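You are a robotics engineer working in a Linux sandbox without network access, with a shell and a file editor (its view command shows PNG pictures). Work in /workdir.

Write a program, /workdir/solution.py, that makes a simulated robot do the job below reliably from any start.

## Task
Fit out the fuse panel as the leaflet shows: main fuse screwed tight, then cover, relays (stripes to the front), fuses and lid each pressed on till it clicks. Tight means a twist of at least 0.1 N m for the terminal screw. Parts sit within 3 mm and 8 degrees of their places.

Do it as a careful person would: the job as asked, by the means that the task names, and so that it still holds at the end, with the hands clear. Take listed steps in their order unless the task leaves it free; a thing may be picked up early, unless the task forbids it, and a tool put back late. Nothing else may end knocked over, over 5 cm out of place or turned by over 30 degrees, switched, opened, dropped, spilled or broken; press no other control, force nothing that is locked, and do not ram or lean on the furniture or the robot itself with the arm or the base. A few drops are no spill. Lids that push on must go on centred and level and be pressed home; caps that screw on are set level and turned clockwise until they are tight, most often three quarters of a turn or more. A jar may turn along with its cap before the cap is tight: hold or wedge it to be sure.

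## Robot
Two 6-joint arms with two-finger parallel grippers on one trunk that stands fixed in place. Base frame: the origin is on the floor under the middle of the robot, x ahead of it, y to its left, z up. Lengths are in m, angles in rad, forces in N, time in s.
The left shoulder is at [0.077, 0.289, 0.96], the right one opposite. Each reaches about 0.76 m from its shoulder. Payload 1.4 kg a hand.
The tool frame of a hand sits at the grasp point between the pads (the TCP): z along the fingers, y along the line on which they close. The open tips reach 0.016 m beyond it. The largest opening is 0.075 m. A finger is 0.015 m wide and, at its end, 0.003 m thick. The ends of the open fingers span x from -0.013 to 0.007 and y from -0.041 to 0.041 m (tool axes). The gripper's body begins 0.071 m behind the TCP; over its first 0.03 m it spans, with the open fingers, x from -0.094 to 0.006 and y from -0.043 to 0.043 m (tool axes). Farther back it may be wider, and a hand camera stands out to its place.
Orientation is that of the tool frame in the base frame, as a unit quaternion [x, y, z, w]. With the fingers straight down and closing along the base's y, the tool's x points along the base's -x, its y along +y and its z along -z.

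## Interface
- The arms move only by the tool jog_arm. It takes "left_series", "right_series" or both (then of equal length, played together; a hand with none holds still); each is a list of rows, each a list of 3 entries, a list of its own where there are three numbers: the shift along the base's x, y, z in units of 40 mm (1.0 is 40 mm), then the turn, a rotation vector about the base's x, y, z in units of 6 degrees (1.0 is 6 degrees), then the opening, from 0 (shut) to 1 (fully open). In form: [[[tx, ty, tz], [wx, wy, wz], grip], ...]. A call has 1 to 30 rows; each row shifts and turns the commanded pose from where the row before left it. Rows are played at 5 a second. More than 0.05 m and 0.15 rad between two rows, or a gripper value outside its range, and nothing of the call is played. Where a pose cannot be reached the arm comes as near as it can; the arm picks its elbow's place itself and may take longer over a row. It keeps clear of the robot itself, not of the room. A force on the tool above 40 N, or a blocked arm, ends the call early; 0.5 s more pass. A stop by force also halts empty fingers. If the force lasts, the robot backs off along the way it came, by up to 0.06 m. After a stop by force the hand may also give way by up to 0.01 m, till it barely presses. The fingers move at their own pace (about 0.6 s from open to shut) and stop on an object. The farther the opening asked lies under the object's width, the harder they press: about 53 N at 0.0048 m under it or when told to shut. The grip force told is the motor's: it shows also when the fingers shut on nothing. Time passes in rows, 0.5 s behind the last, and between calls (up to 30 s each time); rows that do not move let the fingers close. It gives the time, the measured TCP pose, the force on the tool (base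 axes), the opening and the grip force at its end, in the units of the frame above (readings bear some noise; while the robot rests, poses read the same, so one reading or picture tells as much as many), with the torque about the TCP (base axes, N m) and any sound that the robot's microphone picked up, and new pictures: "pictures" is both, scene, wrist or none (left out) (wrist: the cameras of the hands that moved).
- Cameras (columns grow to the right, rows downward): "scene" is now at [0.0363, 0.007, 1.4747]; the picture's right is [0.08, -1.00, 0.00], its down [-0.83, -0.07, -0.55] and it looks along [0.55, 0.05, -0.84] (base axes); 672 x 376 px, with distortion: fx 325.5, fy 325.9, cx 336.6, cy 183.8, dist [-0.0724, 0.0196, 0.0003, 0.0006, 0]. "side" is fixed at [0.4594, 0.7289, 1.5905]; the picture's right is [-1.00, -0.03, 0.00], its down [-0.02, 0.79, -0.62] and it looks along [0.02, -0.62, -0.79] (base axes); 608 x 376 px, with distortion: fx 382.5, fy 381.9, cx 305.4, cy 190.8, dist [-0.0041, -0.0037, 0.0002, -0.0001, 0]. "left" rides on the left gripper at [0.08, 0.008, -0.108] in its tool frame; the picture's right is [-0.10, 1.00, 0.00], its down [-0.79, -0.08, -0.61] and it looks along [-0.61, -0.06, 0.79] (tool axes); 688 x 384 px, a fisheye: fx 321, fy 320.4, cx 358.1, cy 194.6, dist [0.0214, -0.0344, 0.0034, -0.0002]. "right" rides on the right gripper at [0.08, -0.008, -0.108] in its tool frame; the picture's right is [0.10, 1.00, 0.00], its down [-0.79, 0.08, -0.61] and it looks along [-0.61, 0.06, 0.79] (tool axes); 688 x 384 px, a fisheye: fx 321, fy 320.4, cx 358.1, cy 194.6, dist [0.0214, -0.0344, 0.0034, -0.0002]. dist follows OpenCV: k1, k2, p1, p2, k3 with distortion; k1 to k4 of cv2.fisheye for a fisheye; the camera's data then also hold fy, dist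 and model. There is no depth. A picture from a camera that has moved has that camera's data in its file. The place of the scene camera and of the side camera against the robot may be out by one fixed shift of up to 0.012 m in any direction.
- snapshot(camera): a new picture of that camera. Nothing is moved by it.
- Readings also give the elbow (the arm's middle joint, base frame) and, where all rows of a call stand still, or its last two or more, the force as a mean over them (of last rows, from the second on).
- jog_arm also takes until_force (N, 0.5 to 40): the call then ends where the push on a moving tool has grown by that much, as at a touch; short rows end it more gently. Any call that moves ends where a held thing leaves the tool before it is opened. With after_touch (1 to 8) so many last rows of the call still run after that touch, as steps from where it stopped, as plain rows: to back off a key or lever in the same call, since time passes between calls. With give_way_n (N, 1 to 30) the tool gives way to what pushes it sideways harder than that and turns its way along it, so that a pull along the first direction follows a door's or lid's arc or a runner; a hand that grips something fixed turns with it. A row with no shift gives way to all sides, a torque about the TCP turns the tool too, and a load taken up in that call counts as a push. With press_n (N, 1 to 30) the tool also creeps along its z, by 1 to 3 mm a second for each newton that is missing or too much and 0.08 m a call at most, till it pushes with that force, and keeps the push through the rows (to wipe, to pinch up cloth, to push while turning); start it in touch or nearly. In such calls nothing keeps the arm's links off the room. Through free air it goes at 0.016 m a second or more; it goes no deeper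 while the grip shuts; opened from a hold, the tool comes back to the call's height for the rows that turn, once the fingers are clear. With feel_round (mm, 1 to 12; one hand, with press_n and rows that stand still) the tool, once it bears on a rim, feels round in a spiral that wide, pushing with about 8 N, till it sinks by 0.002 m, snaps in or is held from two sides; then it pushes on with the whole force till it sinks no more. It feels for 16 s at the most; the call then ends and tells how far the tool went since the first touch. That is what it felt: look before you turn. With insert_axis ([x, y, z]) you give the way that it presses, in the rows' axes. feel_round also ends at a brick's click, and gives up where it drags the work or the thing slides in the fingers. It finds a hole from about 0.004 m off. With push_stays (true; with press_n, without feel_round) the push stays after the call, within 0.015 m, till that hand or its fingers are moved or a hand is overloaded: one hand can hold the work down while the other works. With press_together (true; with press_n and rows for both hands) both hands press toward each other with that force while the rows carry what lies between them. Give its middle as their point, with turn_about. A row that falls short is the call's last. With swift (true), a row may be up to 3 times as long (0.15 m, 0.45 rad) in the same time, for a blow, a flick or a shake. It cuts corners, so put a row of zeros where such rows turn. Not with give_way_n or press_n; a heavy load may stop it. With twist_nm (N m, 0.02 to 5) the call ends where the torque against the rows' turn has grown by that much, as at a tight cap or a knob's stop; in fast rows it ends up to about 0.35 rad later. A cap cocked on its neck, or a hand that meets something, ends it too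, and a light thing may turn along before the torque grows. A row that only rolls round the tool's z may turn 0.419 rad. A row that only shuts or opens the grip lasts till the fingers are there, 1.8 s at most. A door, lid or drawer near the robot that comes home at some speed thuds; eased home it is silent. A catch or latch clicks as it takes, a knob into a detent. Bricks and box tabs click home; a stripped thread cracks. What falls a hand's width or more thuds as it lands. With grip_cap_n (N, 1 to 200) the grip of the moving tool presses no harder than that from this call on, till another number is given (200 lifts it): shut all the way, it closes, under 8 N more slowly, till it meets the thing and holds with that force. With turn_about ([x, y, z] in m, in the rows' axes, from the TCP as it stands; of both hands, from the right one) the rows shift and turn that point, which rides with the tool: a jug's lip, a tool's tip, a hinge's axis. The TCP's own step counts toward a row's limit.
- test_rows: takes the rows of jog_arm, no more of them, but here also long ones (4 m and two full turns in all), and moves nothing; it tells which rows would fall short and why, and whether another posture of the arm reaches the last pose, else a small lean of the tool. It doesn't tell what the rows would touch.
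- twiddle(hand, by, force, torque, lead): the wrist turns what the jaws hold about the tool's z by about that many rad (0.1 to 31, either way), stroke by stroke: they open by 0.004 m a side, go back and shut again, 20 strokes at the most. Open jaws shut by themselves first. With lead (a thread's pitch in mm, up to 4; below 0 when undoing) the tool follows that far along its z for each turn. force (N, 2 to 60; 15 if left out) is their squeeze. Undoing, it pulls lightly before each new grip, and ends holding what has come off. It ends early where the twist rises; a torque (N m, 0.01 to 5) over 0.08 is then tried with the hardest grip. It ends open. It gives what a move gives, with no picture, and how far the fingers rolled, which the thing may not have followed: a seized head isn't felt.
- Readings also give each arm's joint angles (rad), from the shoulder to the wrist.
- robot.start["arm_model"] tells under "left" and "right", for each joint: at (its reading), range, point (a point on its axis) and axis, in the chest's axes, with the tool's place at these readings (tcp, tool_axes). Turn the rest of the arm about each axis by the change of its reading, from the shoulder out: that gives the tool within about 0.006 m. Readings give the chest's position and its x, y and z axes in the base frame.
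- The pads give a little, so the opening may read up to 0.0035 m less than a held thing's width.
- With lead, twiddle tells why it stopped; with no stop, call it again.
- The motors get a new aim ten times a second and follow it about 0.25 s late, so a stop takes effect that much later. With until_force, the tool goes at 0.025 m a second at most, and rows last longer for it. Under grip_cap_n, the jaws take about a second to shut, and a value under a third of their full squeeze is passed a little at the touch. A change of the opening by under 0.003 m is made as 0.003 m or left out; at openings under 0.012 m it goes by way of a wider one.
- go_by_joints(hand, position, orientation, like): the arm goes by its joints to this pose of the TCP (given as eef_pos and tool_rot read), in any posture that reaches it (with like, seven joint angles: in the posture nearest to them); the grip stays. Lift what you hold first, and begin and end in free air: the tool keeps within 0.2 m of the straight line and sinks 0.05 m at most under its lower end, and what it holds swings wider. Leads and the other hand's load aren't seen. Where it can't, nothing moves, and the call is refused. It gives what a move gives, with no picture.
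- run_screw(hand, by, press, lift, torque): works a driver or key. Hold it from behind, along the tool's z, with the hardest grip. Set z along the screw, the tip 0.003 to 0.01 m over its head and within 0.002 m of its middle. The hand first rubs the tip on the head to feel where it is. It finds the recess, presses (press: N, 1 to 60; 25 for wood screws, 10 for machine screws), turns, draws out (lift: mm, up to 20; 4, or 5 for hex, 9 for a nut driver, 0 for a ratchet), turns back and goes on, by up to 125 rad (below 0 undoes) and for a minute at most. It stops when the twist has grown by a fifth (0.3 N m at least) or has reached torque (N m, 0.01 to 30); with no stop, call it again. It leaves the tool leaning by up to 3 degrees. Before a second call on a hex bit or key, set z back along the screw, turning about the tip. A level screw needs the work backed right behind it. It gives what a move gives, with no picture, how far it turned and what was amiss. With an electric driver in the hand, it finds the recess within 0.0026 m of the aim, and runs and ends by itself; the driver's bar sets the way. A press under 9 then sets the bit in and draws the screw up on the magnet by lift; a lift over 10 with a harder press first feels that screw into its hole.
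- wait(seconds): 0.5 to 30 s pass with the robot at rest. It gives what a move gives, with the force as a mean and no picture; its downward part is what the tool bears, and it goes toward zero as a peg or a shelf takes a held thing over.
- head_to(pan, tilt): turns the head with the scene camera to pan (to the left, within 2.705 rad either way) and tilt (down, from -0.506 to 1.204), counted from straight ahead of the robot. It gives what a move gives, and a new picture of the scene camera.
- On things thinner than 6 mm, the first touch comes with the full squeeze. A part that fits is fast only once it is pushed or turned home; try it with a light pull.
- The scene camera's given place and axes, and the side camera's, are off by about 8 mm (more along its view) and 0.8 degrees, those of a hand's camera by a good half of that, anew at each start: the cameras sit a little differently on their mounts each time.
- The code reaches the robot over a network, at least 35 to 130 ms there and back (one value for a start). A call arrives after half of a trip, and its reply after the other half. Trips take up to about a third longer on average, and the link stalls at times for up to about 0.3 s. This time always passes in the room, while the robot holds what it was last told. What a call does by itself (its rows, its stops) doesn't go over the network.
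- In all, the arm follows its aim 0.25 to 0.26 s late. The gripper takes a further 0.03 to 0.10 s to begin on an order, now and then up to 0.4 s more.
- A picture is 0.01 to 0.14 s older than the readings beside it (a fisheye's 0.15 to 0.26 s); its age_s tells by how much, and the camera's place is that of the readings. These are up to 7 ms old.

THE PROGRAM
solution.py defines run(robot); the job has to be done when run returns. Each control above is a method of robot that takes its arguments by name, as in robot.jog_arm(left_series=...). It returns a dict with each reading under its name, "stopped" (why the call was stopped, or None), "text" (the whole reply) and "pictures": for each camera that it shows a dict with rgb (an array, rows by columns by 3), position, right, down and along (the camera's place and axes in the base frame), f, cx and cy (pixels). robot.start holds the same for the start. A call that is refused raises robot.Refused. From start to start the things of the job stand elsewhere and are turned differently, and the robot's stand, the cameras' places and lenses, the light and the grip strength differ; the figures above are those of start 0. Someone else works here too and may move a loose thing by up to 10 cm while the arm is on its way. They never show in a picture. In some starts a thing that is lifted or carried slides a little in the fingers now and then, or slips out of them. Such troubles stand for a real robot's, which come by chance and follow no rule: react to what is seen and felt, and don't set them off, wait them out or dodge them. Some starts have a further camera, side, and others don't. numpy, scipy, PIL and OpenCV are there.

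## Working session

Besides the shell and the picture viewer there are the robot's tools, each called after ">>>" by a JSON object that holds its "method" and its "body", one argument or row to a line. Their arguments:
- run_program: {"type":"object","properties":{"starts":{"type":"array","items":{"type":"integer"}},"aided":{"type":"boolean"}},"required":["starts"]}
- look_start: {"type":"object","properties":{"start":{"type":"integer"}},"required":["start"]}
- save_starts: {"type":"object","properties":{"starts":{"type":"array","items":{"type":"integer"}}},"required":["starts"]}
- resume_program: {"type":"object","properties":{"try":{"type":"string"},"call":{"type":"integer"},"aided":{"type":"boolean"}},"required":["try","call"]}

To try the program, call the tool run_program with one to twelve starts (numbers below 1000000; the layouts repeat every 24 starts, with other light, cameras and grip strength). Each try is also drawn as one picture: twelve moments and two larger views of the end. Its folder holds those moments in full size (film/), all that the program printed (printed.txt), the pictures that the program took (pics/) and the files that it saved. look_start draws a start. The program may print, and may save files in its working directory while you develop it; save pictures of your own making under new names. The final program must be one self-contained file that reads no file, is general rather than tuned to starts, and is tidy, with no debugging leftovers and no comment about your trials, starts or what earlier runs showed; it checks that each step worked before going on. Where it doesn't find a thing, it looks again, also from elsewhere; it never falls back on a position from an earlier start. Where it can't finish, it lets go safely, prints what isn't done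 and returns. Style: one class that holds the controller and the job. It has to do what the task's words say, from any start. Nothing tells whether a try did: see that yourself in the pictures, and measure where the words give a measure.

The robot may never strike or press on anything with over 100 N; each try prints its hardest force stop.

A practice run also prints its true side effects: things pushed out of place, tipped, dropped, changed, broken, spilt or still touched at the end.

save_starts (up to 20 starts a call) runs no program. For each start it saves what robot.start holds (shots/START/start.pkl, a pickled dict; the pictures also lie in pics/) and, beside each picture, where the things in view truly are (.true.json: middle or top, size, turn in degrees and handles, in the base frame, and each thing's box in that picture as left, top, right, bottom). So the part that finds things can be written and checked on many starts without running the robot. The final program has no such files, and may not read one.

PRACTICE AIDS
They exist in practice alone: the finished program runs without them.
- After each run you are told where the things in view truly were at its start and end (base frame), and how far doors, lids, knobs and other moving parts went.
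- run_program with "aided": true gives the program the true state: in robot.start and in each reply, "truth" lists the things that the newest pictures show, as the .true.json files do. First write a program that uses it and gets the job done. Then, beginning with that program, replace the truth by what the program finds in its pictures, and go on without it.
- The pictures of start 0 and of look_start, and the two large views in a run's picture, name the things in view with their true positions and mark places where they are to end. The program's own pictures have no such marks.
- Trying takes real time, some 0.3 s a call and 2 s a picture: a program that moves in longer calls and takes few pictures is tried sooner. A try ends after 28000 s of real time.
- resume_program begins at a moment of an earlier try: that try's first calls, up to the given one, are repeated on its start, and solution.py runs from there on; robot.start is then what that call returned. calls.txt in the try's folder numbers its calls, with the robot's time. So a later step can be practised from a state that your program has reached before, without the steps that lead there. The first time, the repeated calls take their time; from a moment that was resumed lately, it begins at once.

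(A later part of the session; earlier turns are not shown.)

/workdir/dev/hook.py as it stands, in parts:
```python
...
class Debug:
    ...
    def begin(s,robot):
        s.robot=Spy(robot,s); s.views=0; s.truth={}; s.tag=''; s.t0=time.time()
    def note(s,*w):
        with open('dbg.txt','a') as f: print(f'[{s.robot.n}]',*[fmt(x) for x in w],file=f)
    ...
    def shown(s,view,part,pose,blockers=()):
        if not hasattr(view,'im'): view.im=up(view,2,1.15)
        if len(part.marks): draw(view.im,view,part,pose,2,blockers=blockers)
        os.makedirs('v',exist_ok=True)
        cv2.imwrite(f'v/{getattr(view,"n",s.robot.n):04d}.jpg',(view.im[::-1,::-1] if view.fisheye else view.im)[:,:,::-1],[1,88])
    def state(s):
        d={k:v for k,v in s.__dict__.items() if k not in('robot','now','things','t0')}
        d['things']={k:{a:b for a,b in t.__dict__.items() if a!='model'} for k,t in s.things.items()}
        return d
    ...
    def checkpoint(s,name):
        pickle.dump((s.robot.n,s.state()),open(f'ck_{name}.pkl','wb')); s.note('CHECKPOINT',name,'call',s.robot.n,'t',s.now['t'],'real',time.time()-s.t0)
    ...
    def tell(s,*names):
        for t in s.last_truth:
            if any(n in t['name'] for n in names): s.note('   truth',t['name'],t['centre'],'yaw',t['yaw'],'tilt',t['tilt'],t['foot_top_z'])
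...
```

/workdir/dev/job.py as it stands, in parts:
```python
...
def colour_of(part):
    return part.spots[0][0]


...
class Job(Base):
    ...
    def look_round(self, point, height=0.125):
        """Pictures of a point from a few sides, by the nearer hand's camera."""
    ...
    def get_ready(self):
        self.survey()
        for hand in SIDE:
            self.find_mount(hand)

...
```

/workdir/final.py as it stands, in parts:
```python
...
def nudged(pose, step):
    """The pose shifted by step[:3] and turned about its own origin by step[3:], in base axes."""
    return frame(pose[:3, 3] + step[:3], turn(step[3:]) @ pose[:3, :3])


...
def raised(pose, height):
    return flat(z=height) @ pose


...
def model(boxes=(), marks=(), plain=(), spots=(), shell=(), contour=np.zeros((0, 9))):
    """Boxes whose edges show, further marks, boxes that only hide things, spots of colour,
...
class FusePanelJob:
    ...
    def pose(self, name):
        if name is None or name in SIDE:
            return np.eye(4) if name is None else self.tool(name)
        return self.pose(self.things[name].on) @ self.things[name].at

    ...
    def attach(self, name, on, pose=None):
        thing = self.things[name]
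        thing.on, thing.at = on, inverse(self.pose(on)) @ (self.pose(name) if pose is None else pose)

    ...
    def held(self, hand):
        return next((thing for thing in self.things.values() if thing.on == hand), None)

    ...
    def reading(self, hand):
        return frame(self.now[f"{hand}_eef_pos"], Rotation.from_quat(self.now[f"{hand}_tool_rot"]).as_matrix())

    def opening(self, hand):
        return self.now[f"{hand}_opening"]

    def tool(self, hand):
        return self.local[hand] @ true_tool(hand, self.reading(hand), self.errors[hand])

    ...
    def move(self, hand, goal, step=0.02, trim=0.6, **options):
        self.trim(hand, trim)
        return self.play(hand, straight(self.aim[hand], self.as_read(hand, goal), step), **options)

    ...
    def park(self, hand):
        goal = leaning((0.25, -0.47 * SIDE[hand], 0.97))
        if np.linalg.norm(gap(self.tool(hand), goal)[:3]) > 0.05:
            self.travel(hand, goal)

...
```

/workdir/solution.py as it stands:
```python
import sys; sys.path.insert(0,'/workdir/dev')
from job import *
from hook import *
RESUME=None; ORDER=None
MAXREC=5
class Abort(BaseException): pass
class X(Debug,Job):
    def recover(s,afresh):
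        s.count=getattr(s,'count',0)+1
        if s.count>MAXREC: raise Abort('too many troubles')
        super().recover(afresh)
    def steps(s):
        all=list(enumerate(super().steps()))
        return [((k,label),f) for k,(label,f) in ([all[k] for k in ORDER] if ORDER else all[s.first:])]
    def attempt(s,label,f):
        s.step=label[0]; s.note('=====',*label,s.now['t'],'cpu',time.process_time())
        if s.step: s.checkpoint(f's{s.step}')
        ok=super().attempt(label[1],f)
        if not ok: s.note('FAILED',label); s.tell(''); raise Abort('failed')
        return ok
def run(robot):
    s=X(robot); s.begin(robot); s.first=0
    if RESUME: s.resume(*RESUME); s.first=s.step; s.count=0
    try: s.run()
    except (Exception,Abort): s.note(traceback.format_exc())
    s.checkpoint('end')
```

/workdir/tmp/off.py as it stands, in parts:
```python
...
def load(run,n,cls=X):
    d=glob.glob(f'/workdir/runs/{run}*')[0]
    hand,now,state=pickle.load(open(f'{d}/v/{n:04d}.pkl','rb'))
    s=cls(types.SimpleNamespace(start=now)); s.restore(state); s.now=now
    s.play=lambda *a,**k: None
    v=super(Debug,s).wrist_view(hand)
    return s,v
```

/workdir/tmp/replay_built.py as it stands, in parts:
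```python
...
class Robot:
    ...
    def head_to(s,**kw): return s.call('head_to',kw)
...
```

View /workdir/tmp/a.png

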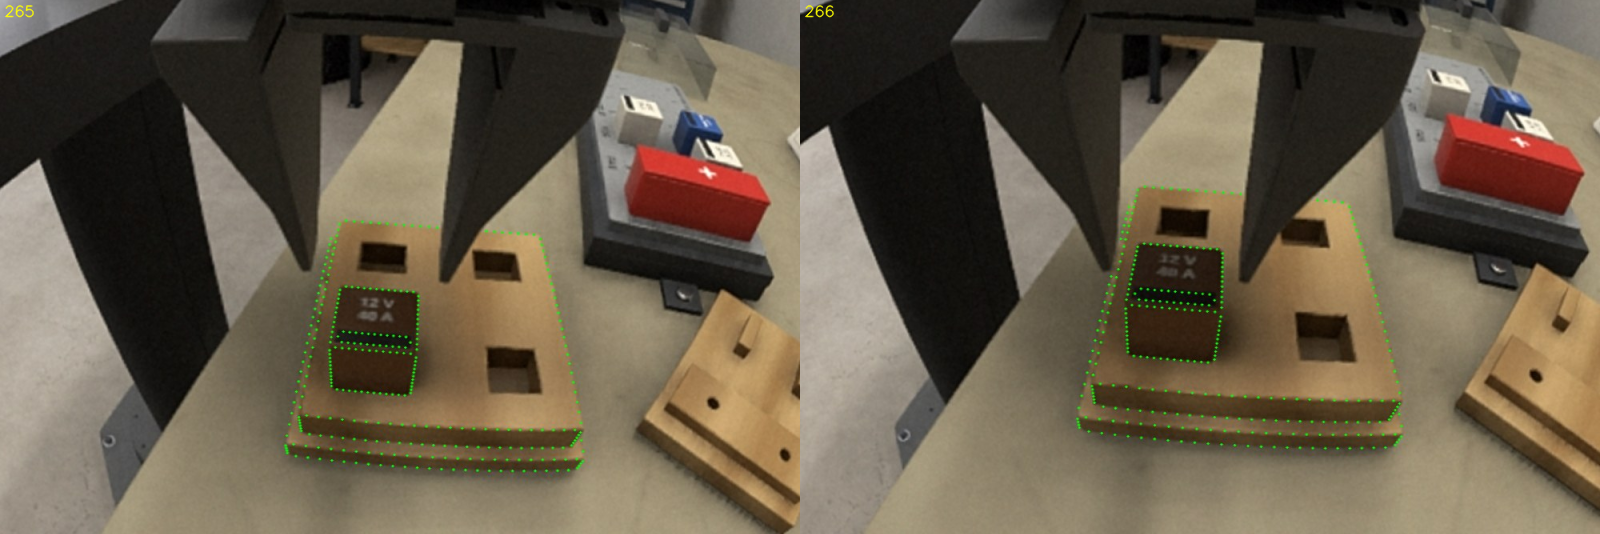

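```bash
cd /workdir; cat dev/core.py
```

```text
import contextlib
import itertools
from functools import partial
from types import SimpleNamespace

import cv2
import numpy as np
from scipy.optimize import linear_sum_assignment
from scipy.spatial import ConvexHull
from scipy.spatial.transform import Rotation

MM = 1e-3
DEG = np.pi / 180
TABLE = 0.740
SIDE = {"right": 1, "left": -1}


# ---------------------------------------------------------------- rigid motions
def turn(vector):
    return cv2.Rodrigues(np.asarray(vector, float))[0]


def frame(position=(0, 0, 0), rotation=None):
    pose = np.eye(4)
    pose[:3, 3] = position
    if rotation is not None:
        pose[:3, :3] = rotation
    return pose


def flat(x=0.0, y=0.0, z=0.0, yaw=0.0):
    return frame((x, y, z), turn((0, 0, yaw)))


def inverse(pose):
    return frame(-pose[:3, :3].T @ pose[:3, 3], pose[:3, :3].T)


def carry(pose, points):
    return np.asarray(points, float) @ pose[:3, :3].T + pose[:3, 3]


def yaw_of(pose):
    return np.arctan2(pose[1, 0] - pose[0, 1], pose[0, 0] + pose[1, 1])


def wrap(angle, period=2 * np.pi):
    return (angle + period / 2) % period - period / 2


def nudged(pose, step):
    """The pose shifted by step[:3] and turned about its own origin by step[3:], in base axes."""
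    return frame(pose[:3, 3] + step[:3], turn(step[3:]) @ pose[:3, :3])


def gap(start, end):
    """The step that nudges start into end."""
    rotation = Rotation.from_matrix(end[:3, :3] @ start[:3, :3].T).as_rotvec()
    return np.r_[end[:3, 3] - start[:3, 3], rotation]


def lever(origin, point):
    """Turns a nudge about origin into the same motion as a nudge about point."""
    matrix = np.eye(6)
    matrix[:3, 3:] = np.cross(np.eye(3), point - origin).T
    return matrix


def spread(shift, angle, axes=np.eye(3)):
    """The covariance of a nudge, from its sizes in mm and degrees along the given axes."""
    both = np.kron(np.eye(2), axes)
    return both @ np.diag(np.r_[np.ones(3) * shift * MM, np.ones(3) * angle * DEG] ** 2) @ both.T


def raised(pose, height):
    return flat(z=height) @ pose


def leaning(position, yaw=0.0, tilt=0.0):
    """A tool pose with a level closing line whose fingers lean by tilt toward the heading yaw."""
    return frame(position, turn((0, 0, yaw)) @ turn((0, np.pi - tilt, 0)))


# ---------------------------------------------------------------- the arm
UPPER_ARM, FOREARM, FOREARM_BEND, LEAST_BEND, WRIST = 0.264, 0.25224, 0.2402, 0.27, 0.0739
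SHOULDER_OUT, TCP_IN_WRIST = 0.02, np.array([0.0442, 0.0, 0.1664])
JOINT_LOW = np.array([-2.5, -1.5, 0.42, -1.45, 0.1, -2.0])
JOINT_HIGH = np.array([2.9, 2.0, 3.0, 1.45, 3.04, 2.0])
STIFFNESS = np.array([300.0, 330.0, 300.0, 22.0, 18.0, 18.0])


def arm_base(hand):
    return np.array([0.06, -0.3 * SIDE[hand], 0.96])


def arm_chain(hand, q):
    """The tool pose, and a point and the axis of each of the six joints."""
    side = SIDE[hand]
    swing = turn((0, 0, side * q[0]))
    pitches = np.array([q[1], q[1] + q[2] - FOREARM_BEND, q[1] + q[2] + q[3]])
    links = np.c_[np.sin(pitches), np.zeros(3), np.cos(pitches)] * [[UPPER_ARM], [FOREARM], [WRIST]]
    points = np.cumsum(np.vstack([(0, 0, 0), (SHOULDER_OUT, 0, 0), links, (0, 0, 0)]), axis=0)
    points = points @ swing.T + arm_base(hand)
    wrist = swing @ turn((0, pitches[2], 0))
    tool = wrist @ turn((side * (q[4] - np.pi / 2), 0, 0)) @ turn((0, 0, side * q[5]))
    axes = np.array([(0, 0, side), *[swing[:, 1]] * 3, side * wrist[:, 0], side * tool[:, 2]])
    return frame(points[5] + tool @ TCP_IN_WRIST, tool), points, axes


def arm_joints(hand, pose):
    """The joint angles for a tool pose. Beyond the arm's reach the elbow's angle falls under its limit."""
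    side = SIDE[hand]
    wrist = pose[:3, 3] - pose[:3, :3] @ TCP_IN_WRIST - arm_base(hand)
    swing = np.arctan2(wrist[1], wrist[0])
    tool = turn((0, 0, -swing)) @ pose[:3, :3]
    pitch = np.arctan2(tool[0, 2], tool[2, 2]) % (2 * np.pi)
    out = np.hypot(wrist[0], wrist[1]) - SHOULDER_OUT - WRIST * np.sin(pitch)
    up = wrist[2] - WRIST * np.cos(pitch)
    cosine = (out ** 2 + up ** 2 - UPPER_ARM ** 2 - FOREARM ** 2) / (2 * UPPER_ARM * FOREARM)
    bend = np.arccos(np.clip(cosine, -1, 1)) - max(cosine - 1, 0)
    shoulder = np.arctan2(out, up) - np.arctan2(FOREARM * np.sin(bend), UPPER_ARM + FOREARM * np.cos(bend))
    elbow = bend + FOREARM_BEND
    return np.array([side * swing, shoulder, elbow, pitch - shoulder - elbow,
                     np.pi / 2 - side * np.arcsin(np.clip(tool[1, 2], -1, 1)),
                     side * np.arctan2(tool[1, 0], tool[1, 1])])


def joint_margin(hand, pose):
    """How far, in rad, the joint that is nearest to its limit is from it; each 5 mm of reach to spare count as 0.1 rad."""
    q = arm_joints(hand, pose)
    bend = q[2] - FOREARM_BEND
    spare = UPPER_ARM * FOREARM / (UPPER_ARM + FOREARM) * (np.cos(LEAST_BEND) - np.cos(max(bend, 0)) + min(bend, 0))
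    return min((q - JOINT_LOW).min(), (JOINT_HIGH - q).min(), 20 * spare)


def pushing(hand, read, point, force):
    """The aim at which the soft arm, held at the pose read, pushes on point (in the tool's axes) with force."""
    q = arm_joints(hand, read)
    pose, points, axes = arm_chain(hand, q)
    torques = (axes * np.cross(carry(pose, point) - points, force)).sum(1)
    return arm_chain(hand, q + torques / STIFFNESS)[0] @ inverse(pose) @ read


def gravity_torques(pose, points, axes):
    centres = np.array([(points[1] + points[2]) / 2, (points[2] + points[3]) / 2, (points[3] + points[4]) / 2,
                        points[4], points[5] + 0.07 * pose[:3, 2]])
    masses = np.triu(np.tile([1.4, 1.0, 0.45, 0.4, 0.7], (6, 1)), -1)
    levers = masses @ centres - masses.sum(1)[:, None] * points
    return 9.81 * (levers[:, 0] * axes[:, 1] - levers[:, 1] * axes[:, 0])


# What may be amiss between an arm's readings and its true pose: the shift and turn of its foot,
# the zero of each joint, and the sag of each joint per N m.
ARM_DOUBT = np.r_[[15 * MM] * 3, 0.3 * DEG, 0.3 * DEG, 1.0 * DEG,
                  np.array([1.0, 1.0, 1.0, 2.5, 2.0, 1.5]) * DEG, 1e-6, 0.001, 0.002, 0.008, 0.02, 1e-6]
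ARM_GUESS = np.r_[np.zeros(12), 0, 0.0005, 0.0005, 0.008, 0.02, 0]


def true_tool(hand, read, errors):
    q = arm_joints(hand, read)
    pose, points, axes = arm_chain(hand, q)
    bent = arm_chain(hand, q + errors[6:12] + errors[12:18] * gravity_torques(pose, points, axes))[0]
    foot = frame(arm_base(hand))
    return nudged(foot, errors[:6]) @ inverse(foot) @ bent @ inverse(pose) @ read


# ---------------------------------------------------------------- cameras
def make_view(picture):
    axes = np.array([picture["right"], picture["down"], picture["along"]], float).T
    left, _, right = np.linalg.svd(axes)
    return SimpleNamespace(rgb=picture["rgb"].astype(np.float32), pose=frame(picture["position"], left @ right),
                           focal=np.array([picture["f"], picture["fy"]]), dist=np.array(picture["dist"], float),
                           centre=np.array([picture["cx"], picture["cy"]]), fisheye=picture["model"] == "fisheye",
                           blockers=[])


def project(view, points):
    local = (points - view.pose[:3, 3]) @ view.pose[:3, :3]
    k = view.dist
    radius = np.hypot(local[..., 0], local[..., 1]) + 1e-12
    if view.fisheye:
        angle = np.minimum(np.arctan2(radius, local[..., 2]), 1.5)
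        square = angle ** 2
        scale = angle * (1 + square * (k[0] + square * (k[1] + square * (k[2] + square * k[3])))) / radius
    else:
        tangent = np.minimum(radius / np.maximum(local[..., 2], 1e-6), 2.0)
        square = tangent ** 2
        scale = tangent * (1 + square * (k[0] + square * (k[1] + square * k[4]))) / radius
    return local[..., :2] * scale[..., None] * view.focal + view.centre


def in_picture(view, pixels, border=4):
    size = np.array(view.rgb.shape[1::-1])
    inside = np.all((pixels > border) & (pixels < size - 1 - border), axis=-1)
    if view.fisheye:
        inside &= np.linalg.norm((pixels - view.centre) / view.focal, axis=-1) < 0.98
    return inside


def sample(image, pixels):
    pixels = pixels.astype(np.float32)
    return cv2.remap(image, pixels[..., 0], pixels[..., 1], cv2.INTER_LINEAR, borderMode=cv2.BORDER_REPLICATE)


# ---------------------------------------------------------------- models made of boxes
def box(x, y, z):
    """Corner to corner, from ranges in mm; a single number is a width about zero."""
    return np.array([(-v / 2, v / 2) if np.isscalar(v) else v for v in (x, y, z)], float).T * MM


def solid(pose, corners):
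    """A box as the planes [normal, offset] that bound it."""
    normals = np.vstack([-pose[:3, :3].T, pose[:3, :3].T])
    return np.c_[normals, np.r_[-corners[0], corners[1]] + normals @ pose[:3, 3]]


def hidden(eye, points, solids, slack=0.6 * MM):
    """Which points lie behind one of the convex solids, seen from eye."""
    rays = points - eye
    end = 1 - slack / np.linalg.norm(rays, axis=1)
    covered = np.zeros(len(points), bool)
    for planes in solids:
        speed = rays @ planes[:, :3].T
        when = (planes[:, 3] - planes[:, :3] @ eye) / np.where(np.abs(speed) < 1e-12, 1e-12, speed)
        enter = np.where(speed < 0, when, 0).max(1)
        leave = np.where(speed >= 0, when, np.inf).min(1)
        covered |= (enter < leave) & (enter < end)
    return covered


def line_marks(start, end, inward=(0, 0, 0), step=2 * MM, trim=0.8 * MM):
    """Rows of [point, tangent, direction to the darker side or zeros] along an edge."""
    length = np.linalg.norm(end - start)
    tangent = (end - start) / length
    count = int(np.clip((length - 2 * trim) / step, 1, 24))
    along = trim + (np.arange(count) + 0.5) / count * (length - 2 * trim)
    return np.c_[start + along[:, None] * tangent, np.tile(np.r_[tangent, inward], (count, 1))]


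def box_marks(corners, foot=True):
    marks = []
    for axis in range(3):
        for first in (0, 1):
            for second in (0, 1):
                start = corners[0].copy()
                start[(axis + 1) % 3] = corners[first, (axis + 1) % 3]
                start[(axis + 2) % 3] = corners[second, (axis + 2) % 3]
                end = start.copy()
                end[axis] = corners[1, axis]
                if foot or end[2] > corners[0, 2]:
                    marks.append(line_marks(start, end))
    return np.vstack(marks)


def patch_marks(corners, dark=1):
    """The rim of a level rectangle that is darker (or, with -1, lighter) than what is round it."""
    (x0, y0, _), (x1, y1, z) = corners
    rim = np.array([(x0, y0, z), (x1, y0, z), (x1, y1, z), (x0, y1, z)])
    inward = dark * np.array([(0, 1, 0), (-1, 0, 0), (0, -1, 0), (1, 0, 0)])
    return np.vstack([line_marks(rim[i], rim[(i + 1) % 4], inward[i], trim=0.5 * MM) for i in range(4)])


def ring_marks(x, y, z, radius, dark=1, count=12):
    angles = np.arange(count) * 2 * np.pi / count
    out = np.c_[np.cos(angles), np.sin(angles), np.zeros(count)]
    return np.c_[(np.array([x, y, z]) + radius * out) * MM, np.cross((0, 0, 1), out), -dark * out]


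def painted(colour, corners, counts=(4, 2, 2), weight=1.0, inset=1.2 * MM):
    """Spots (colour, point, weight) spread through a box."""
    inset = np.minimum(inset, (corners[1] - corners[0]) / 2)
    lines = [np.linspace(high, low, n) for low, high, n in zip(corners[0] + inset, corners[1] - inset, counts)]
    points = np.stack(np.meshgrid(*lines), axis=-1).reshape(-1, 3)
    return [(colour, point, weight / len(points)) for point in points]


ROUND = 90


def round_marks(profile, power, oblong=1.0):
    """Marks all over a body whose section is a rounded rectangle; profile holds rows of height and width in mm."""
    heights = np.arange(profile[0][0], profile[-1][0], 1.5)
    angles = np.arange(ROUND) * 2 * np.pi / ROUND
    section = np.c_[np.cos(angles), np.sin(angles)]
    section *= (oblong, 1) / np.linalg.norm(section, power, axis=1)[:, None]
    across = np.interp(heights, *np.transpose(profile))[:, None, None] / 2 * section
    points = np.dstack([across, np.repeat(heights[:, None], len(angles), 1)]) * MM
    up, around = np.gradient(points, axis=0), np.roll(points, -1, 1) - np.roll(points, 1, 1)
    return np.dstack([points, *(v / np.linalg.norm(v, axis=2)[..., None] for v in (up, np.cross(up, around), around))])


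def model(boxes=(), marks=(), plain=(), spots=(), shell=(), contour=np.zeros((0, 9))):
    """Boxes whose edges show, further marks, boxes that only hide things, spots of colour,
    boxes that only fill space, and marks that show only where they lie on the outline."""
    rows = [box_marks(corners) for corners in boxes] + list(marks)
    return SimpleNamespace(marks=np.vstack(rows + [np.zeros((0, 9))]), contour=contour, spots=list(spots),
                           boxes=[(np.eye(4), corners) for corners in (*boxes, *plain)],
                           bulk=[(np.eye(4), corners) for corners in (*boxes, *plain, *shell)])


def joined(*placed):
    """One model from (pose, model) pairs."""
    whole = model(spots=[(colour, carry(pose, point), weight) for pose, part in placed for colour, point, weight in part.spots])
    for pose, part in placed:
        for key in ("marks", "contour"):
            rows = (getattr(part, key).reshape(-1, 3) @ pose[:3, :3].T).reshape(-1, 9) + np.r_[pose[:3, 3], np.zeros(6)]
            setattr(whole, key, np.vstack([getattr(whole, key), rows]))
        for key in ("boxes", "bulk"):
            getattr(whole, key).extend((pose @ inner, corners) for inner, corners in getattr(part, key))
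    return whole


def solids_of(part, pose, shrink=0.0):
    return [solid(pose @ inner, corners + [[shrink], [-shrink]]) for inner, corners in part.boxes]


def visible_marks(view, part, pose, blockers=()):
    rings = part.contour.reshape(-1, ROUND, 9)
    facing = ((rings[..., :3] - carry(inverse(pose), view.pose[:3, 3])) * rings[..., 6:]).sum(2) > 0
    marks = np.vstack([part.marks, rings[facing != np.roll(facing, 1, 1)] * np.repeat([1, 1, 0], 3)])
    points = carry(pose, marks[:, :3])
    shown = in_picture(view, project(view, points))
    solids = solids_of(part, pose, 0.1 * MM) + list(view.blockers) + list(blockers)
    shown[shown] = ~hidden(view.pose[:3, 3], points[shown], solids)
    return marks[shown]


def edge_profiles(view, marks, pose, reach):
    """Across each mark: how plainly it should show, its normal in the picture, and how much like an edge each half pixel is."""
    points = carry(pose, marks[:, :3])
    pixels = project(view, points)
    along = project(view, points + 1e-4 * marks[:, 3:6] @ pose[:3, :3].T) - pixels
    along /= np.linalg.norm(along, axis=1)[:, None] + 1e-12
    normals = along[:, ::-1] * [1, -1]
    darker = ((project(view, points + MM * marks[:, 6:] @ pose[:3, :3].T) - pixels) * normals).sum(1)
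    offsets = np.arange(-2 * reach - 2, 2 * reach + 3) / 2
    line = pixels[:, None] + offsets[:, None] * normals[:, None]
    colours = sum(sample(view.rgb, line + shift * along[:, None]) for shift in (-1.2, 0, 1.2)) / 3
    change = (colours[:, 4:] - colours[:, :-4]) / (0.5 * (colours[:, 4:] + colours[:, :-4]).mean(2)[..., None] + 25)
    strength = np.where(darker[:, None] == 0, np.sqrt((change ** 2).mean(2)),
                        np.maximum(-np.sign(darker)[:, None] * change.mean(2), 0))
    return np.where(darker == 0, 1, np.minimum(darker ** 2, 1)), normals, offsets[2:-2], strength


def pixel_slopes(view, marks, pose, normals):
    """How each mark moves along its normal with each of the six components of a nudge."""
    points = carry(pose, marks[:, :3])
    pixels = project(view, points)
    slopes = np.stack([((project(view, points + 1e-5 * axis) - pixels) * normals).sum(1) / 1e-5
                       for axis in np.eye(3)], axis=1)
    return np.c_[slopes, np.cross(points - pose[:3, 3], slopes)]


NARROW, WIDE = (5, 4, 3, 2, 2), (12, 9, 6, 4, 3, 2, 2)


def fit_edges(view, part, prior, doubt, blockers=(), start=None, reaches=NARROW):
    """The pose near prior (doubt: its 6 x 6 covariance) at which the model's edges lie on the picture's."""
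    pose = prior if start is None else start
    stiffness = np.linalg.inv(doubt)
    result = SimpleNamespace(pose=pose, match=0.0, count=0, information=np.zeros((6, 6)))
    for reach in reaches:
        marks = visible_marks(view, part, pose, blockers)
        if len(marks) < 6:
            return result
        plain, normals, offsets, strength = edge_profiles(view, marks, pose, reach)
        peaks = (strength[:, 1:-1] >= strength[:, :-2]) & (strength[:, 1:-1] > strength[:, 2:])
        liking = peaks * np.sqrt(strength[:, 1:-1]) * np.exp(-0.5 * (offsets[1:-1] / (0.8 * reach)) ** 2)
        best, rows = liking.argmax(1) + 1, np.arange(len(marks))
        before, top, after = (strength[rows, best + k] for k in (-1, 0, 1))
        found = offsets[best] + 0.25 * (before - after) / np.minimum(before - 2 * top + after, -1e-9)
        trust = peaks.any(1) * np.clip((top - 0.03) / 0.12, 0, 1)
        slopes = pixel_slopes(view, marks, pose, normals)
        step, off_prior = np.zeros(6), gap(pose, prior)
        for width in (reach, reach / 2, reach / 4, reach / 4):
            weights = trust / (1 + ((found - slopes @ step) / width) ** 2) ** 2
            information = slopes.T @ (slopes * weights[:, None])
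            step = np.linalg.solve(information + stiffness, slopes.T @ (weights * found) + stiffness @ off_prior)
        pose = nudged(pose, step)
        agree = (trust > 0.15) & (np.abs(found - slopes @ step) < 0.8)
        result = SimpleNamespace(pose=pose, match=agree @ plain / (plain.sum() + 1e-9), count=int(agree.sum()), information=information)
    return result


def merit(fit):
    return fit.count * fit.match


def levelled(pose, height):
    return flat(*pose[:2, 3], height, yaw_of(pose))


# Edges that run side by side can hold a fit a few millimetres off; these hops shake it free.
HOPS = 2 * [flat(x * MM, y * MM, 0, yaw * DEG) for x, y, yaw in ((5, 0, 0), (-5, 0, 0), (0, 5, 0), (0, -5, 0), (0, 0, 7), (0, 0, -7))]


# ---------------------------------------------------------------- finding things by colour
# Hue and its width in degrees, then the ranges of saturation and brightness, all against the table's colour.
COLOURS = {
    "red": (31, 13, 0.35, 9, 0.15, 9), "orange": (57, 11, 0.45, 9, 0.2, 9), "yellow": (80, 12, 0.25, 9, 0.2, 9),
    "green": (148, 35, 0.2, 9, 0.1, 9), "blue": (-102, 20, 0.25, 9, 0.15, 9), "purple": (-52, 28, 0.18, 9, 0.15, 9),
    "brown": (42, 20, 0.09, 0.7, 0.1, 0.85), "wood": (59, 22, 0.08, 0.42, 0.45, 9),
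    "white": (-105, 60, 0.035, 0.22, 0.9, 9), "grey": (-105, 35, 0.07, 0.28, 0.75, 9),
    "slate": (-105, 45, 0.05, 0.3, 0.12, 0.72), "dark": (0, 1e4, -1, 0.45, 0.01, 0.66),
    "tint": (-120, 80, 0.008, 0.075, 0.6, 1.15), "table": (0, 1e4, -1, 0.04, 0.75, 1.35),
}


def table_colour(view):
    grid = np.stack(np.meshgrid(np.arange(0.3, 0.9, 0.01), np.arange(-0.55, 0.55, 0.01), TABLE), axis=-1)[:, :, 0]
    pixels = project(view, grid)
    colours = sample(view.rgb, pixels)[in_picture(view, pixels)] + 1
    green, blue = colours[:, 1] / colours[:, 0], colours[:, 2] / colours[:, 0]
    beige = (colours[:, 0] > 70) & (green > 0.83) & (green < 1.06) & (blue / green > 0.72) & (blue / green < 0.93)
    return np.median(colours[beige], axis=0) if beige.sum() > 20 else np.array([165.0, 152.0, 127.0])


def likeness(view, colour, rgb=None):
    """How well, from 0 to 1, each pixel of the picture (or each of the given colours) has the named colour."""
    ratio = ((view.rgb if rgb is None else rgb) + 2) / table_colour(view).astype(np.float32)
    red, green, blue = np.moveaxis(ratio, -1, 0) / ratio.sum(-1)
    across, up = 1.5 * (red - green), 0.866 * (red + green - 2 * blue)
    hue, width, low, high, dim, bright = COLOURS[colour]
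    strength, light = np.hypot(across, up), ratio.max(-1)
    inside = np.minimum.reduce([(strength - low) / (0.4 * abs(low)), (high - strength) / (0.4 * high),
                                (light - dim) / (0.3 * dim), (bright - light) / (0.3 * bright)])
    return np.clip(inside + 0.5, 0, 1) * np.exp(-(wrap(np.arctan2(up, across) / DEG - hue, 360) / width) ** 4)


def search(view, part, around, span, yaws, cell):
    """The level pose within span of around at which the part's spots meet their colours best, and how well."""
    radius = int(max(np.hypot(*point[:2]) for _, point, _ in part.spots) / cell) + 1
    steps = (np.ones(2) * span / cell).astype(int)
    xs, ys = (around[k, 3] + cell * np.arange(-n - radius, n + radius + 1) for k, n in enumerate(steps))
    spots = [(colour, round(point[2] + around[2, 3], 3), point, weight) for colour, point, weight in part.spots]
    images = {colour: likeness(view, colour).astype(np.float32) for colour in {spot[0] for spot in spots}}
    maps = {}
    for height in {spot[1] for spot in spots}:
        grid = np.stack(np.meshgrid(xs, ys, height, indexing="ij"), axis=-1)[:, :, 0]
        pixels = project(view, grid)
        seen = in_picture(view, pixels) & (sample(view.shade, pixels) < 0.5)
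        for colour in {spot[0] for spot in spots if spot[1] == height}:
            maps[colour, height] = np.where(seen, sample(images[colour], pixels), np.float32(0.3))
    best, pose = -1.0, around
    for yaw in yaws:
        score, rotation = np.zeros(2 * steps + 1, np.float32), turn((0, 0, yaw))
        for colour, height, point, weight in spots:
            i, j = radius + np.round(rotation[:2] @ point / cell).astype(int)
            score += np.float32(weight) * maps[colour, height][i:i + score.shape[0], j:j + score.shape[1]]
        score = cv2.GaussianBlur(score, (0, 0), 0.8)
        if score.max() > best:
            i, j = np.unravel_index(score.argmax(), score.shape)
            best, pose = score.max(), flat(xs[radius + i], ys[radius + j], around[2, 3], yaw)
    return pose, best / sum(spot[3] for spot in spots)


# ---------------------------------------------------------------- the hand
FULL_OPENING = 75 * MM
FINGER_PROFILE = [(16, -6, 2.7), (-11, -33, 7.4), (-45, -67, 21.5), (-60, -82, 25.0)]  # z, far x, thickness


def finger_corners(opening, side, levels):
    return np.array([(x, side * (opening / MM / 2 + y), z) for z, far, thick in levels
                     for x in (6, far) for y in (0, thick)]) * MM


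def finger_model(opening):
    """The outline of the fingers as the hand's camera sees it."""
    marks = []
    for side in (1, -1):
        tip, knee, shoulder, inner, heel, back = (
            np.array([x, side * (opening / MM / 2 + y), z]) * MM for x, y, z in
            ((6, 2.64, 16), (6, 7.35, -10.95), (6, 21.5, -45), (6, 0, 16), (-6, 0, 16), (-46, 1.75, -30)))
        marks += [line_marks(tip, knee, (0, -side, 0), 1.5 * MM, 1.5 * MM),
                  line_marks(knee, shoulder, (0, -side, 0), trim=1.5 * MM),
                  line_marks(heel, back, (0, side, 0), trim=2 * MM),
                  line_marks(inner, heel, (0, side, 0), 1.5 * MM, 1.5 * MM),
                  line_marks(inner, tip, (0, 0, -1), 0.6 * MM, 0.5 * MM)]
    return model(marks=marks)


def hand_hulls(opening):
    """The corners of the convex pieces that make up the fingers and the gripper's body."""
    fingers = [finger_corners(opening, side, FINGER_PROFILE[k:k + 2]) for side in (1, -1) for k in range(3)]
    return fingers + [np.array([(x, y, z) for x in (-94, 10) for y in (-62, 62) for z in (-101, -57)]) * MM]


def hull_solid(points, grown=0.0):
    planes = np.unique(ConvexHull(points).equations.round(6), axis=0)
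    return np.c_[planes[:, :3], grown - planes[:, 3]]


def hand_points(opening):
    """Points all over the fingers, the gripper, the wrist and the camera, and the room that each of them wants."""
    points = []
    for z in (17.3, 15, 12, 9, 6, 2, -3, -11, -22, -34, -45, -60):
        far, thick = (np.interp(-z, [-row[0] for row in FINGER_PROFILE], [row[k] for row in FINGER_PROFILE]) for k in (1, 2))
        points += [(x, side * (opening / MM / 2 + y), z) for side in (1, -1) for x in np.linspace(far, 6, 6)
                   for y in (0, thick)]
    points += [(x, y, z) for x in np.linspace(-94, 10, 5) for y in np.linspace(-62, 62, 6) for z in (-60, -100)]
    points += [(-44 + 46 * np.cos(a), 46 * np.sin(a), z) for a in np.arange(8) * np.pi / 4 for z in (-135, -170, -205)]
    points += [(x, y, z) for x, z in ((102, -122), (94, -111), (86, -100), (68, -112), (88, -134)) for y in (-18, 0, 18)]
    points += [(x, 0, -120) for x in (20, 35, 50, 65)]
    points = np.array(points) * MM
    return points, np.clip((-points[:, 2] - 10 * MM) * 0.08, 0, 7 * MM)


def box_points(part):
    return np.array([carry(inner, point) for inner, corners in part.bulk
                     for _, point, _ in painted(None, corners, np.ceil((corners[1] - corners[0]) / 0.02).astype(int) + 1, inset=0)])


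def distances(points, boxes):
    """How far each point is from the table and the nearest of the (pose, corners) boxes; below zero inside."""
    poses, corners = (np.array(column) for column in zip(*boxes))
    local = np.einsum("bpi,bij->bpj", points - poses[:, None, :3, 3], poses[:, :3, :3])
    outside = np.maximum(corners[:, None, 0] - local, local - corners[:, None, 1])
    away = np.linalg.norm(np.maximum(outside, 0), axis=2) + np.minimum(outside.max(2), 0)
    return np.minimum(away.min(0), points[:, 2] - TABLE)


def straight(start, end, step=0.03, angle=0.12):
    change = gap(start, end)
    count = int(max(np.linalg.norm(change[:3]) / step, np.linalg.norm(change[3:]) / angle)) + 1
    return [nudged(start, change * k / count) for k in range(1, count + 1)]


def within_limits(hand, pose):
    return np.clip(arm_joints(hand, pose), JOINT_LOW + 0.03, JOINT_HIGH - 0.03)


def swept(hand, start, end):
    """The poses, a row apart, on the way along which all joints turn evenly."""
    first, last = within_limits(hand, start), within_limits(hand, end)
    for count in range(1, 200):
        poses = [arm_chain(hand, first + (last - first) * k / count)[0] for k in range(count + 1)]
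        steps = np.array([gap(a, b) for a, b in zip(poses, poses[1:])])
        if np.linalg.norm(steps[:, :3], axis=1).max() < 0.036 and np.linalg.norm(steps[:, 3:], axis=1).max() < 0.125:
            return poses[1:]
```

```bash
cd /workdir; cat dev/models.py; cat tmp/dry.py; cat tmp/off.py; cat dev/viz.py; python -c "
import json; d=json.load(open('shots/73/pics/000_scene.true.json')); print(json.dumps(d)[:1500])"
```

```text
from core import *


# ---------------------------------------------------------------- the things of the job (sizes in mm)
PLATE = TABLE + 30 * MM


def panel_model():
    marks = [patch_marks(box((x + dx - 4.1, x + dx + 4.1), (y - 0.9, y + 0.9), 0))
             for y in (112, 81, 50, 19) for x in (24, -24) for dx in (8.2, -8.2)]
    marks += [patch_marks(box((x + dx - a, x + dx + a), (y + dy - b, y + dy + b), 0))
              for y in (-24, -70) for x in (24, -24)
              for dx, dy, a, b in ((7.9, 0, 0.9, 3.3), (-8, 0, 3.3, 0.9), (0, 8.4, 3.3, 0.9), (0, -8.4, 3.3, 0.9))]
    posts = [box(x, (-123.8, -102.1), (0, 14.3)) for x in ((15.9, 36.8), (-36.8, -15.9))]
    for side in (1, -1):
        rim = np.array([(side * x, y, 17.1) for x, y in ((16, -123.8), (36.9, -123.8), (36.9, -102.1), (16, -102.1))]) * MM
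        marks += [line_marks(start, end) for start, end in zip(rim, rim[1:])]
    rims = [box(sorted(side * np.array(x)), y, (14.4, 17)) for side in (1, -1) for x, y in
            (((15.9, 36.8), (-123.8, -121.4)), ((15.9, 36.8), (-104.5, -102.1)), ((34.4, 36.8), (-123.8, -102.1)))]
    spots = painted("grey", box(100, (-98, 132), 0), (4, 9, 1), 2) + painted("dark", box(115, 279, (-9, -9)), (2, 9, 1))
    spots += painted("dark", box(90, 279, (-9, -9)), (4, 2, 1))
    spots += [spot for post in posts for spot in painted("yellow", post, (2, 2, 2), 0.5, 4 * MM)]
    return model([box(117.4, 281.2, (-28.1, -8.4)), *posts], marks + [patch_marks(box(104, 268, 0), -1)],
                 [box(104, 268, (-8.4, 0)), *rims], spots)


def rack_model(length):
    top = box(99.5, length - 10, (12, 25.6))
    return model([box(109.8, length, (2.3, 12)), top],
                 spots=painted("wood", top, (2, 6, 1), 1, 2 * MM) + painted("wood", top, (5, 2, 1), 1, 2 * MM))


def fuse_model(colour):
    return model([box(27.2, 7.6, (0.2, 18.4)), box(28.8, 8.7, (18.4, 21.3))], plain=[box(24.4, 1, (-12.5, 0))],
                 spots=painted(colour, box(27.2, 7.6, (1, 21.8)), (3, 2, 2), 0.5))


def relay_model(colour):
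    body = box(27.5, 27.5, (1.3, 25.5))
    return model([body], [patch_marks(box((-11.8, -7.4), 23.2, (26, 26)))], [box(22, 18, (-11, 1.3))],
                 painted(colour, box((-6, 13), 26, (26, 26)), (3, 3, 1)))


def main_fuse_model():
    body = box(27.8, 18.6, (-3.8, 10.5))
    return model([body, box((13.9, 34), 16.2, (0, 1)), box((-34, -13.9), 16.2, (0, 1))],
                 [ring_marks(x, 0, 1, 3.3, 0) for x in (25.5, -25.5)], spots=painted("purple", box(27.8, 18.6, (1, 10.5)), (4, 3, 2), 2))


def tray_model():
    board = box((-46.2, 42.8), (-81.2, 28), (2.9, 12.2))
    rests = [box(x, 27.3, (12.2, 19.2)) for x in ((15.9, 24.1), (-24.1, -15.9))]
    return model([board, box((-39.8, 40.7), (-71.8, -44), (12.2, 18.3)), *rests],
                 spots=painted("wood", board, (2, 6, 1), 1, 2 * MM) + painted("wood", board, (5, 2, 1), 1, 2 * MM))


def screw_model():
    return model(plain=[box(9, 9, (0, 4.5)), box(5, 5, (-11.5, 0))])


def cover_model():
    body = box(81, 28.8, (0, 29.3))
    return model([body], spots=painted("red", body, (6, 3, 2)))


def lid_model():
    handle = box(12.3, 69.4, (46.3, 63.9))
    spots = painted("slate", box(12.3, 69.4, (60, 60)), (2, 6, 1), 2) + painted("tint", box(0, 110, (60, 60)), (1, 2, 1))
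    spots += painted("tint", box(90, 240, (46, 46)), (4, 6, 1)) + painted("table", box(170, 330, (25, 25)), (2, 5, 1))
    return model([handle], [box_marks(box(111, 275, (0, 46.3)))], spots=spots, shell=[box(111, 275, (0, 46.3))])


def stand_model():
    return model([box(49.3, 49.3, (-1.6, 38.9))], [ring_marks(0, 0, 40, 4.5, count=16)], spots=painted("dark", box(36, 36, (5, 36)), (3, 3, 2)))


def driver_model():
    handle = round_marks(((43, 23), (45.5, 26.5), (48, 26.5), (51.3, 23.4), (55, 23.9), (59, 26.7), (63.8, 30.1), (68.6, 31.2),
                          (74.4, 31.8), (86.5, 32.2), (89, 30.7), (91.8, 24.6), (94.5, 12)), 2.7, 1.085)
    shaft = round_marks(((1.5, 3.4), (4, 5.9), (40, 5.9)), 2)
    seams = [np.c_[ring[:, :3], ring[:, 9:], np.tile((0, 0, -1), (len(ring), 1))] for ring in (handle[29], shaft[9, ::4])]
    cores = [box(24, 24, (63, 91)), box(30, 13, (66, 89)), box(13, 30, (66, 89)), box(18, 18, (43, 63)), box(4.1, 4.1, (4, 43))]
    return model(marks=seams, plain=cores, shell=[box(32, 32, (43, 95)), box(2, 2, (0, 4))],
                 contour=np.vstack([*handle, *shaft])[:, :9], spots=painted("red", box(16, 16, (92, 92)), (3, 3, 1), 2))


def leaflet_model():
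    sheet = joined((frame(rotation=turn((0, 22 * DEG, 0))), model(plain=[box((0, 60), 440, (0, 340))])))
    sheet.spots = painted("white", box((5, 5), 410, 0), (1, 12, 1)) + painted("table", box((-12, -12), 410, 0), (1, 12, 1))
    sheet.spots += painted("white", box((20, 70), 415, 0), (3, 2, 1), 0.5) + painted("table", box((0, 50), 480, 0), (3, 2, 1), 0.5)
    return sheet
from off import *
import sys,time
L=pickle.load(open('layouts.pkl','rb'))
def mean_pose(T,word,z,dyaw=90,off=(0,0)):
    t=[t for t in T if word(t['name'])]
    return t
def setup(n):
    st=pickle.load(open(f'../shots/{n}/start.pkl','rb')); s=X(SimpleNamespace(start=st)); s.verbose=False
    s.errors={h:np.zeros(18) for h in SIDE}; s.learnt=set(SIDE)
    T=L[n]['truth']; at=L[n]['at']
    def one(name): return next((t for t in T if t['name']==name),None)
    fs=np.mean([t['centre'][:2] for t in T if t['name'].endswith(' fuse') and t['name']!='main fuse'],0)-at['fuse rack'][:2,3]
    rs=np.mean([t['centre'][:2] for t in T if t['name'].endswith('relay')],0)-at['relay rack'][:2,3]
    ms=np.array(one('main fuse')['centre'][:2])-at['tray'][:2,3]
    for k,a in at.items():
        o={'fuse rack':fs,'relay rack':rs,'lid':fs,'screwdriver':rs}.get(k,(fs+rs+ms)/3)
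        s.things['stand' if k=='screwdriver' else k].at=flat(*o)@a
    miss=[]
    for name,key in (('cover','terminal cover'),('lid','fuse panel lid'),('stand','stubby screwdriver'),('tray','main fuse')):
        t=one(key)
        if t: s.things[name].at=flat(*t['centre'][:2],TABLE,wrap((t['yaw']+90+(16.7 if name=='stand' else 0))*DEG,np.pi))
    if n==18: s.things['panel'].at=flat(0.51,0.02,PLATE); s.things['leaflet'].at=flat(0.73,0,TABLE); s.things['stand'].at=flat(0.45,-0.38,TABLE)
    if n==21: s.things['panel'].at=flat(0.465,-0.02,PLATE); s.things['leaflet'].at=flat(0.70,0,TABLE)
    if n in (15,21,23): s.things['lid'].at=flat(s.things['panel'].at[0,3]+0.09,s.things['panel'].at[1,3]+0.34,TABLE)
    if n in (14,15): s.things['leaflet'].at=flat(0.235)@s.things['panel'].at@flat(z=-0.03)
    for t in s.things.values(): t.found=True
    return s,miss
def topview(s,hands=(),k=0.55):
    im=np.full((int(700*k),int(1200*k),3),235,np.uint8)
    def px(P): P=np.atleast_2d(P); return np.round(np.c_[(0.6-P[:,1])*1000*k,(0.95-P[:,0])*1000*k]).astype(np.int32)
    for h in SIDE:
        for r in (0.5,0.6,0.7): cv2.circle(im,tuple(px(arm_base(h))[0].tolist()),int(r*1000*k),(200,200,200),1)
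    for pose,c in s.obstacles():
        cv2.polylines(im,[cv2.convexHull(px(carry(pose,np.array(np.meshgrid(*c.T)).reshape(3,-1).T)))],True,(0,0,0),1)
    for T,o,col in hands:
        for p in px(carry(T,hand_points(o)[0])): cv2.circle(im,tuple(p.tolist()),1,col,-1)
    return im
if __name__=='__main__':
  for n in map(int,sys.argv[1:]) if len(sys.argv)>1 else range(24):
    s,miss=setup(n); out=[]; t0=time.time()
    def fetch(name,seats):
        seats=[s.pose('panel')@x for x in seats]; p=s.plan(name,s.pose(name),seats); tag=''
        if not p:
            q=s.plan_stopover(name,seats)
            if q: s.attach(name,q.holder,q.seat); p=s.plan(name,s.pose(name),seats); tag=f'*[{q.tilt/DEG:.0f},{q.skew/DEG:.0f},m{q.margin:.2f},{q.seat[0,3]:.2f},{q.seat[1,3]:.2f}]'
        out.append(f'{name[0]}{tag}{p.hand[0].upper()}{p.tilt/DEG:.0f}'+(f'(m{mm:.2f})' if (mm:=min(p.margin,s.reachable(p.hand,p.seat@p.hold)))<0.16 else '') if p else f'!!{name}({len(list(s.grasps(name,s.pose(name))))})')
        s.attach(name,'panel',p.seat if p else seats[0]); s.things[name].fast=True
    s.click_in=fetch
    fetch("main fuse", [flat(0, -113 * MM, 14.3 * MM, yaw) for yaw in (0, np.pi)])
    for k,post in enumerate(POSTS): fetch(f'screw {k}',[raised(post, THREAD) @ flat(yaw=yaw * DEG) for yaw in range(0, 360, 15)])
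    s.things['stand'].found=True
    s.pick=lambda name,p: setattr(s.things['driver'],'lost',True) or out.append(f'D{p.hand[0].upper()}{p.tilt/DEG:.0f}:'+'/'.join(f'{np.ptp(s.stroke_room(p.hand,inverse(p.grasp),post))/DEG:.0f}' for post in POSTS))
    try: s.fetch_driver()
    except Trouble as e:
        if not s.things['driver'].lost: out.append('!!driver')
    for k,(label,f) in enumerate(s.steps()):
        if k>=7: f()
    print(n,' '.join(out),miss,f'{time.time()-t0:.0f}s',flush=True)
import sys,glob; sys.path.insert(0,'/workdir/dev')
from job import *
from hook import *
import types
class X(Debug,Job):
    def note(s,*w):
        if s.verbose: print(*[fmt(x) for x in w])
    def shown(s,*a,**k): pass
def load(run,n,cls=X):
    d=glob.glob(f'/workdir/runs/{run}*')[0]
    hand,now,state=pickle.load(open(f'{d}/v/{n:04d}.pkl','rb'))
    s=cls(types.SimpleNamespace(start=now)); s.restore(state); s.now=now
    s.play=lambda *a,**k: None
    v=super(Debug,s).wrist_view(hand)
    return s,v
from core import *
import pickle, json
def up(view,k=2.0,gain=1.2):
    return np.ascontiguousarray(np.clip(cv2.resize(view.rgb,None,fx=k,fy=k,interpolation=cv2.INTER_CUBIC)*gain,0,255).astype(np.uint8))
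def draw(im,view,part,pose,k=2.0,col=(0,255,0),blockers=()):
    m=visible_marks(view,part,pose,blockers)
    for u in project(view,carry(pose,m[:,:3])):
        cv2.circle(im,tuple(int(round(v*16)) for v in (u+.5)*k-.5),int(16*min(1.5,max(1,k/3.5))),col,-1,cv2.LINE_AA,4)
    return im
def zoom(view,point,half=60,k=4,parts=(),gain=1.2,halfy=None):
    im=up(view,k,gain)
    for a in parts: draw(im,view,a[0],a[1],k,*a[2:])
    u=(project(view,np.array(point,float))*k).astype(int); h=int(half*k); hy=int((halfy or half)*k)
    u=np.clip(u,0,np.array(im.shape[1::-1]))
    im=cv2.copyMakeBorder(im,hy,hy,h,h,0)[u[1]:u[1]+2*hy,u[0]:u[0]+2*h]
    return np.ascontiguousarray(im[::-1,::-1] if view.fisheye else im)
def sheet(ims,cols,path='tmp/a.png',labels=None):
    ims=[np.ascontiguousarray(i) for i in ims]
    if labels:
        for im,l in zip(ims,labels): cv2.putText(im,str(l),(4,16),0,0.5,(255,255,0),1,cv2.LINE_AA)
    while len(ims)%cols: ims.append(ims[0]*0)
    cv2.imwrite(path,np.vstack([np.hstack(ims[i:i+cols]) for i in range(0,len(ims),cols)])[:,:,::-1])
def ortho(view,pose,z,size,res):
    a=np.arange(size[0]/2,-size[0]/2,-res); b=np.arange(size[1]/2,-size[1]/2,-res)
    A,B=np.meshgrid(a,b,indexing='ij')
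    return sample(view.rgb,project(view,carry(pose,np.stack([A,B,A*0+z],-1))))
def grid(im,size,res,step=0.005):
    im=np.ascontiguousarray(np.clip(im,0,255).astype(np.uint8))
    for a in np.arange(-0.2,0.2001,step):
        for b in np.arange(-0.2,0.2001,step):
            big=abs(a/step/4-round(a/step/4))<.01 and abs(b/step/4-round(b/step/4))<.01
            cv2.circle(im,(int(round((size[1]/2-b)/res)),int(round((size[0]/2-a)/res))),2 if big else 0,(255,0,0) if abs(a)+abs(b)<1e-6 else (0,255,255),-1)
    return im
{"time_s": 0.0, "things": [{"name": "main fuse", "centre": [0.762, -0.164, 0.763], "size": [0.019, 0.068, 0.015], "yaw": -107.0, "tilt": 0, "foot_top_z": [0.756, 0.771], "box": [407, 125, 418, 140]}, {"name": "green fuse", "centre": [0.527, 0.325, 0.771], "size": [0.009, 0.029, 0.034], "yaw": -108.0, "tilt": 0, "foot_top_z": [0.753, 0.788], "box": [239, 166, 247, 178]}, {"name": "yellow fuse", "centre": [0.493, 0.375, 0.771], "size": [0.009, 0.029, 0.034], "yaw": -108.0, "tilt": 0, "foot_top_z": [0.753, 0.788], "box": [219, 173, 229, 186]}, {"name": "red fuse", "centre": [0.459, 0.272, 0.771], "size": [0.009, 0.029, 0.034], "yaw": -108.0, "tilt": 0, "foot_top_z": [0.753, 0.788]}, {"name": "orange fuse", "centre": [0.516, 0.291, 0.771], "size": [0.009, 0.029, 0.034], "yaw": -108.0, "tilt": 0, "foot_top_z": [0.753, 0.788]}, {"name": "blue fuse", "centre": [0.482, 0.341, 0.771], "size": [0.009, 0.029, 0.034], "yaw": -108.0, "tilt": 0, "foot_top_z": [0.753, 0.788], "box": [229, 178, 239, 190]}, {"name": "orange fuse", "centre": [0.539, 0.359, 0.771], "size": [0.009, 0.029, 0.034], "yaw": -108.0, "tilt": 0, "foot_top_z": [0.753, 0.788], "box": [229, 161, 239, 173]}, {"name": "yellow fuse", "centre": [0.504, 0.257, 0.771], "size": [0.009, 0.029, 0.034], "yaw": -108.0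, "tilt": 0, "foot_top_z": [0.753, 0.788]}, {"name": "green fuse", "centre": [0.47, 0.306, 0.771], "size": [0.009, 0.029, 0.034], "yaw": -108.0, "tilt": 0, "foot_top_z": [0.753, 0.788]}, {"name": "blue relay", "centre":
```

```bash
cd /workdir; cat > dev/exp_drop.py <<'EOF'
# practice only: lets parts go on their way, to collect pictures of how fallen parts lie
import sys; sys.path.insert(0,'/workdir/dev')
from job import *
from hook import *
rng=np.random.default_rng(5)
class Dropped(BaseException): pass
class X(Debug,Job):
    def travel(s,hand,goal,look=False):
        if not s.held(hand): return super().travel(hand,goal,look)
        real=s.robot
        class P:
            def jog_arm(_,**kw):
                rows=kw[f'{hand}_series']; k=int(rng.integers(0,max(len(rows)-3,1)*0.75+1))
                g=min((s.opening(hand)+0.012)/0.075,1)
                rows=[[a,b,c if i<k else g] for i,(a,b,c) in enumerate(rows[:k+2])]+[[[0,0,0],[0,0,0],g]]*2
                s.now=real.jog_arm(**{f'{hand}_series':rows}); s.grip[hand]=g
                s.aim[hand]=nudged(s.reading(hand),s.sag[hand])
                th=s.held(hand); s.attach(th.name,None); th.lost=True
                s.note('DROP',th.name,'row',k,'of',len(kw[f'{hand}_series']),s.pose(th.name)[:3,3]*1e3)
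                raise Dropped
        s.robot=P()
        try: super().travel(hand,goal,look)
        finally: s.robot=real
    def go(s):
        s.get_ready()
        steps=list(s.steps())
        def nxt(word,colour): return next(n for n,t in s.things.items() if n.startswith(word+' ') and n[-1].isdigit() and colour_of(t.model)==colour and not t.lost)
        s.next_of=nxt
        for k in (8,9,10,11,7,2,3,4,12,13,14,15,16,17,18,19):
            try: steps[k][1]()
            except Dropped: pass
            except Exception as e:
                s.note('TROUBLE',k,traceback.format_exc())
                for h in SIDE:
                    if s.tool(h)[2,3]<TABLE+0.12: s.move(h,raised(s.tool(h),0.04),trim=1)
        for h in SIDE: s.park(h)
        s.now=s.robot.head_to(pan=0.0,tilt=0.95); T=list(s.last_truth); s.tell('')
        pickle.dump((s.now,s.state()),open('scene.pkl','wb'))
        s.now=s.robot.snapshot(camera='side') if 'side' in s.robot.start['pictures'] else s.now
        T+=s.last_truth
        done=[]
        for t in sorted(T,key=lambda t:-t['centre'][1]):
            c=np.array(t['centre'])
            if any(w in t['name'] for w in('holder','lid','tray','leaflet','panel','main','stand')) or c[2]<0.7 or any(np.linalg.norm((c-d)[:2])<0.06 for d in done): continue
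            done.append(c)
            try:
                for v in itertools.islice(s.look_round(c,0.14),2): s.note('VIEW',t['name'],c); s.shown(v,model(),np.eye(4))
            except Exception as e: s.note('TROUBLE view',e)
def run(robot):
    s=X(robot); s.begin(robot)
    try: s.go()
    except Exception: s.note(traceback.format_exc())
    s.checkpoint('end')
EOF
cp dev/exp_drop.py solution.py; python -c "import solution"
```

```text
(no output)
```

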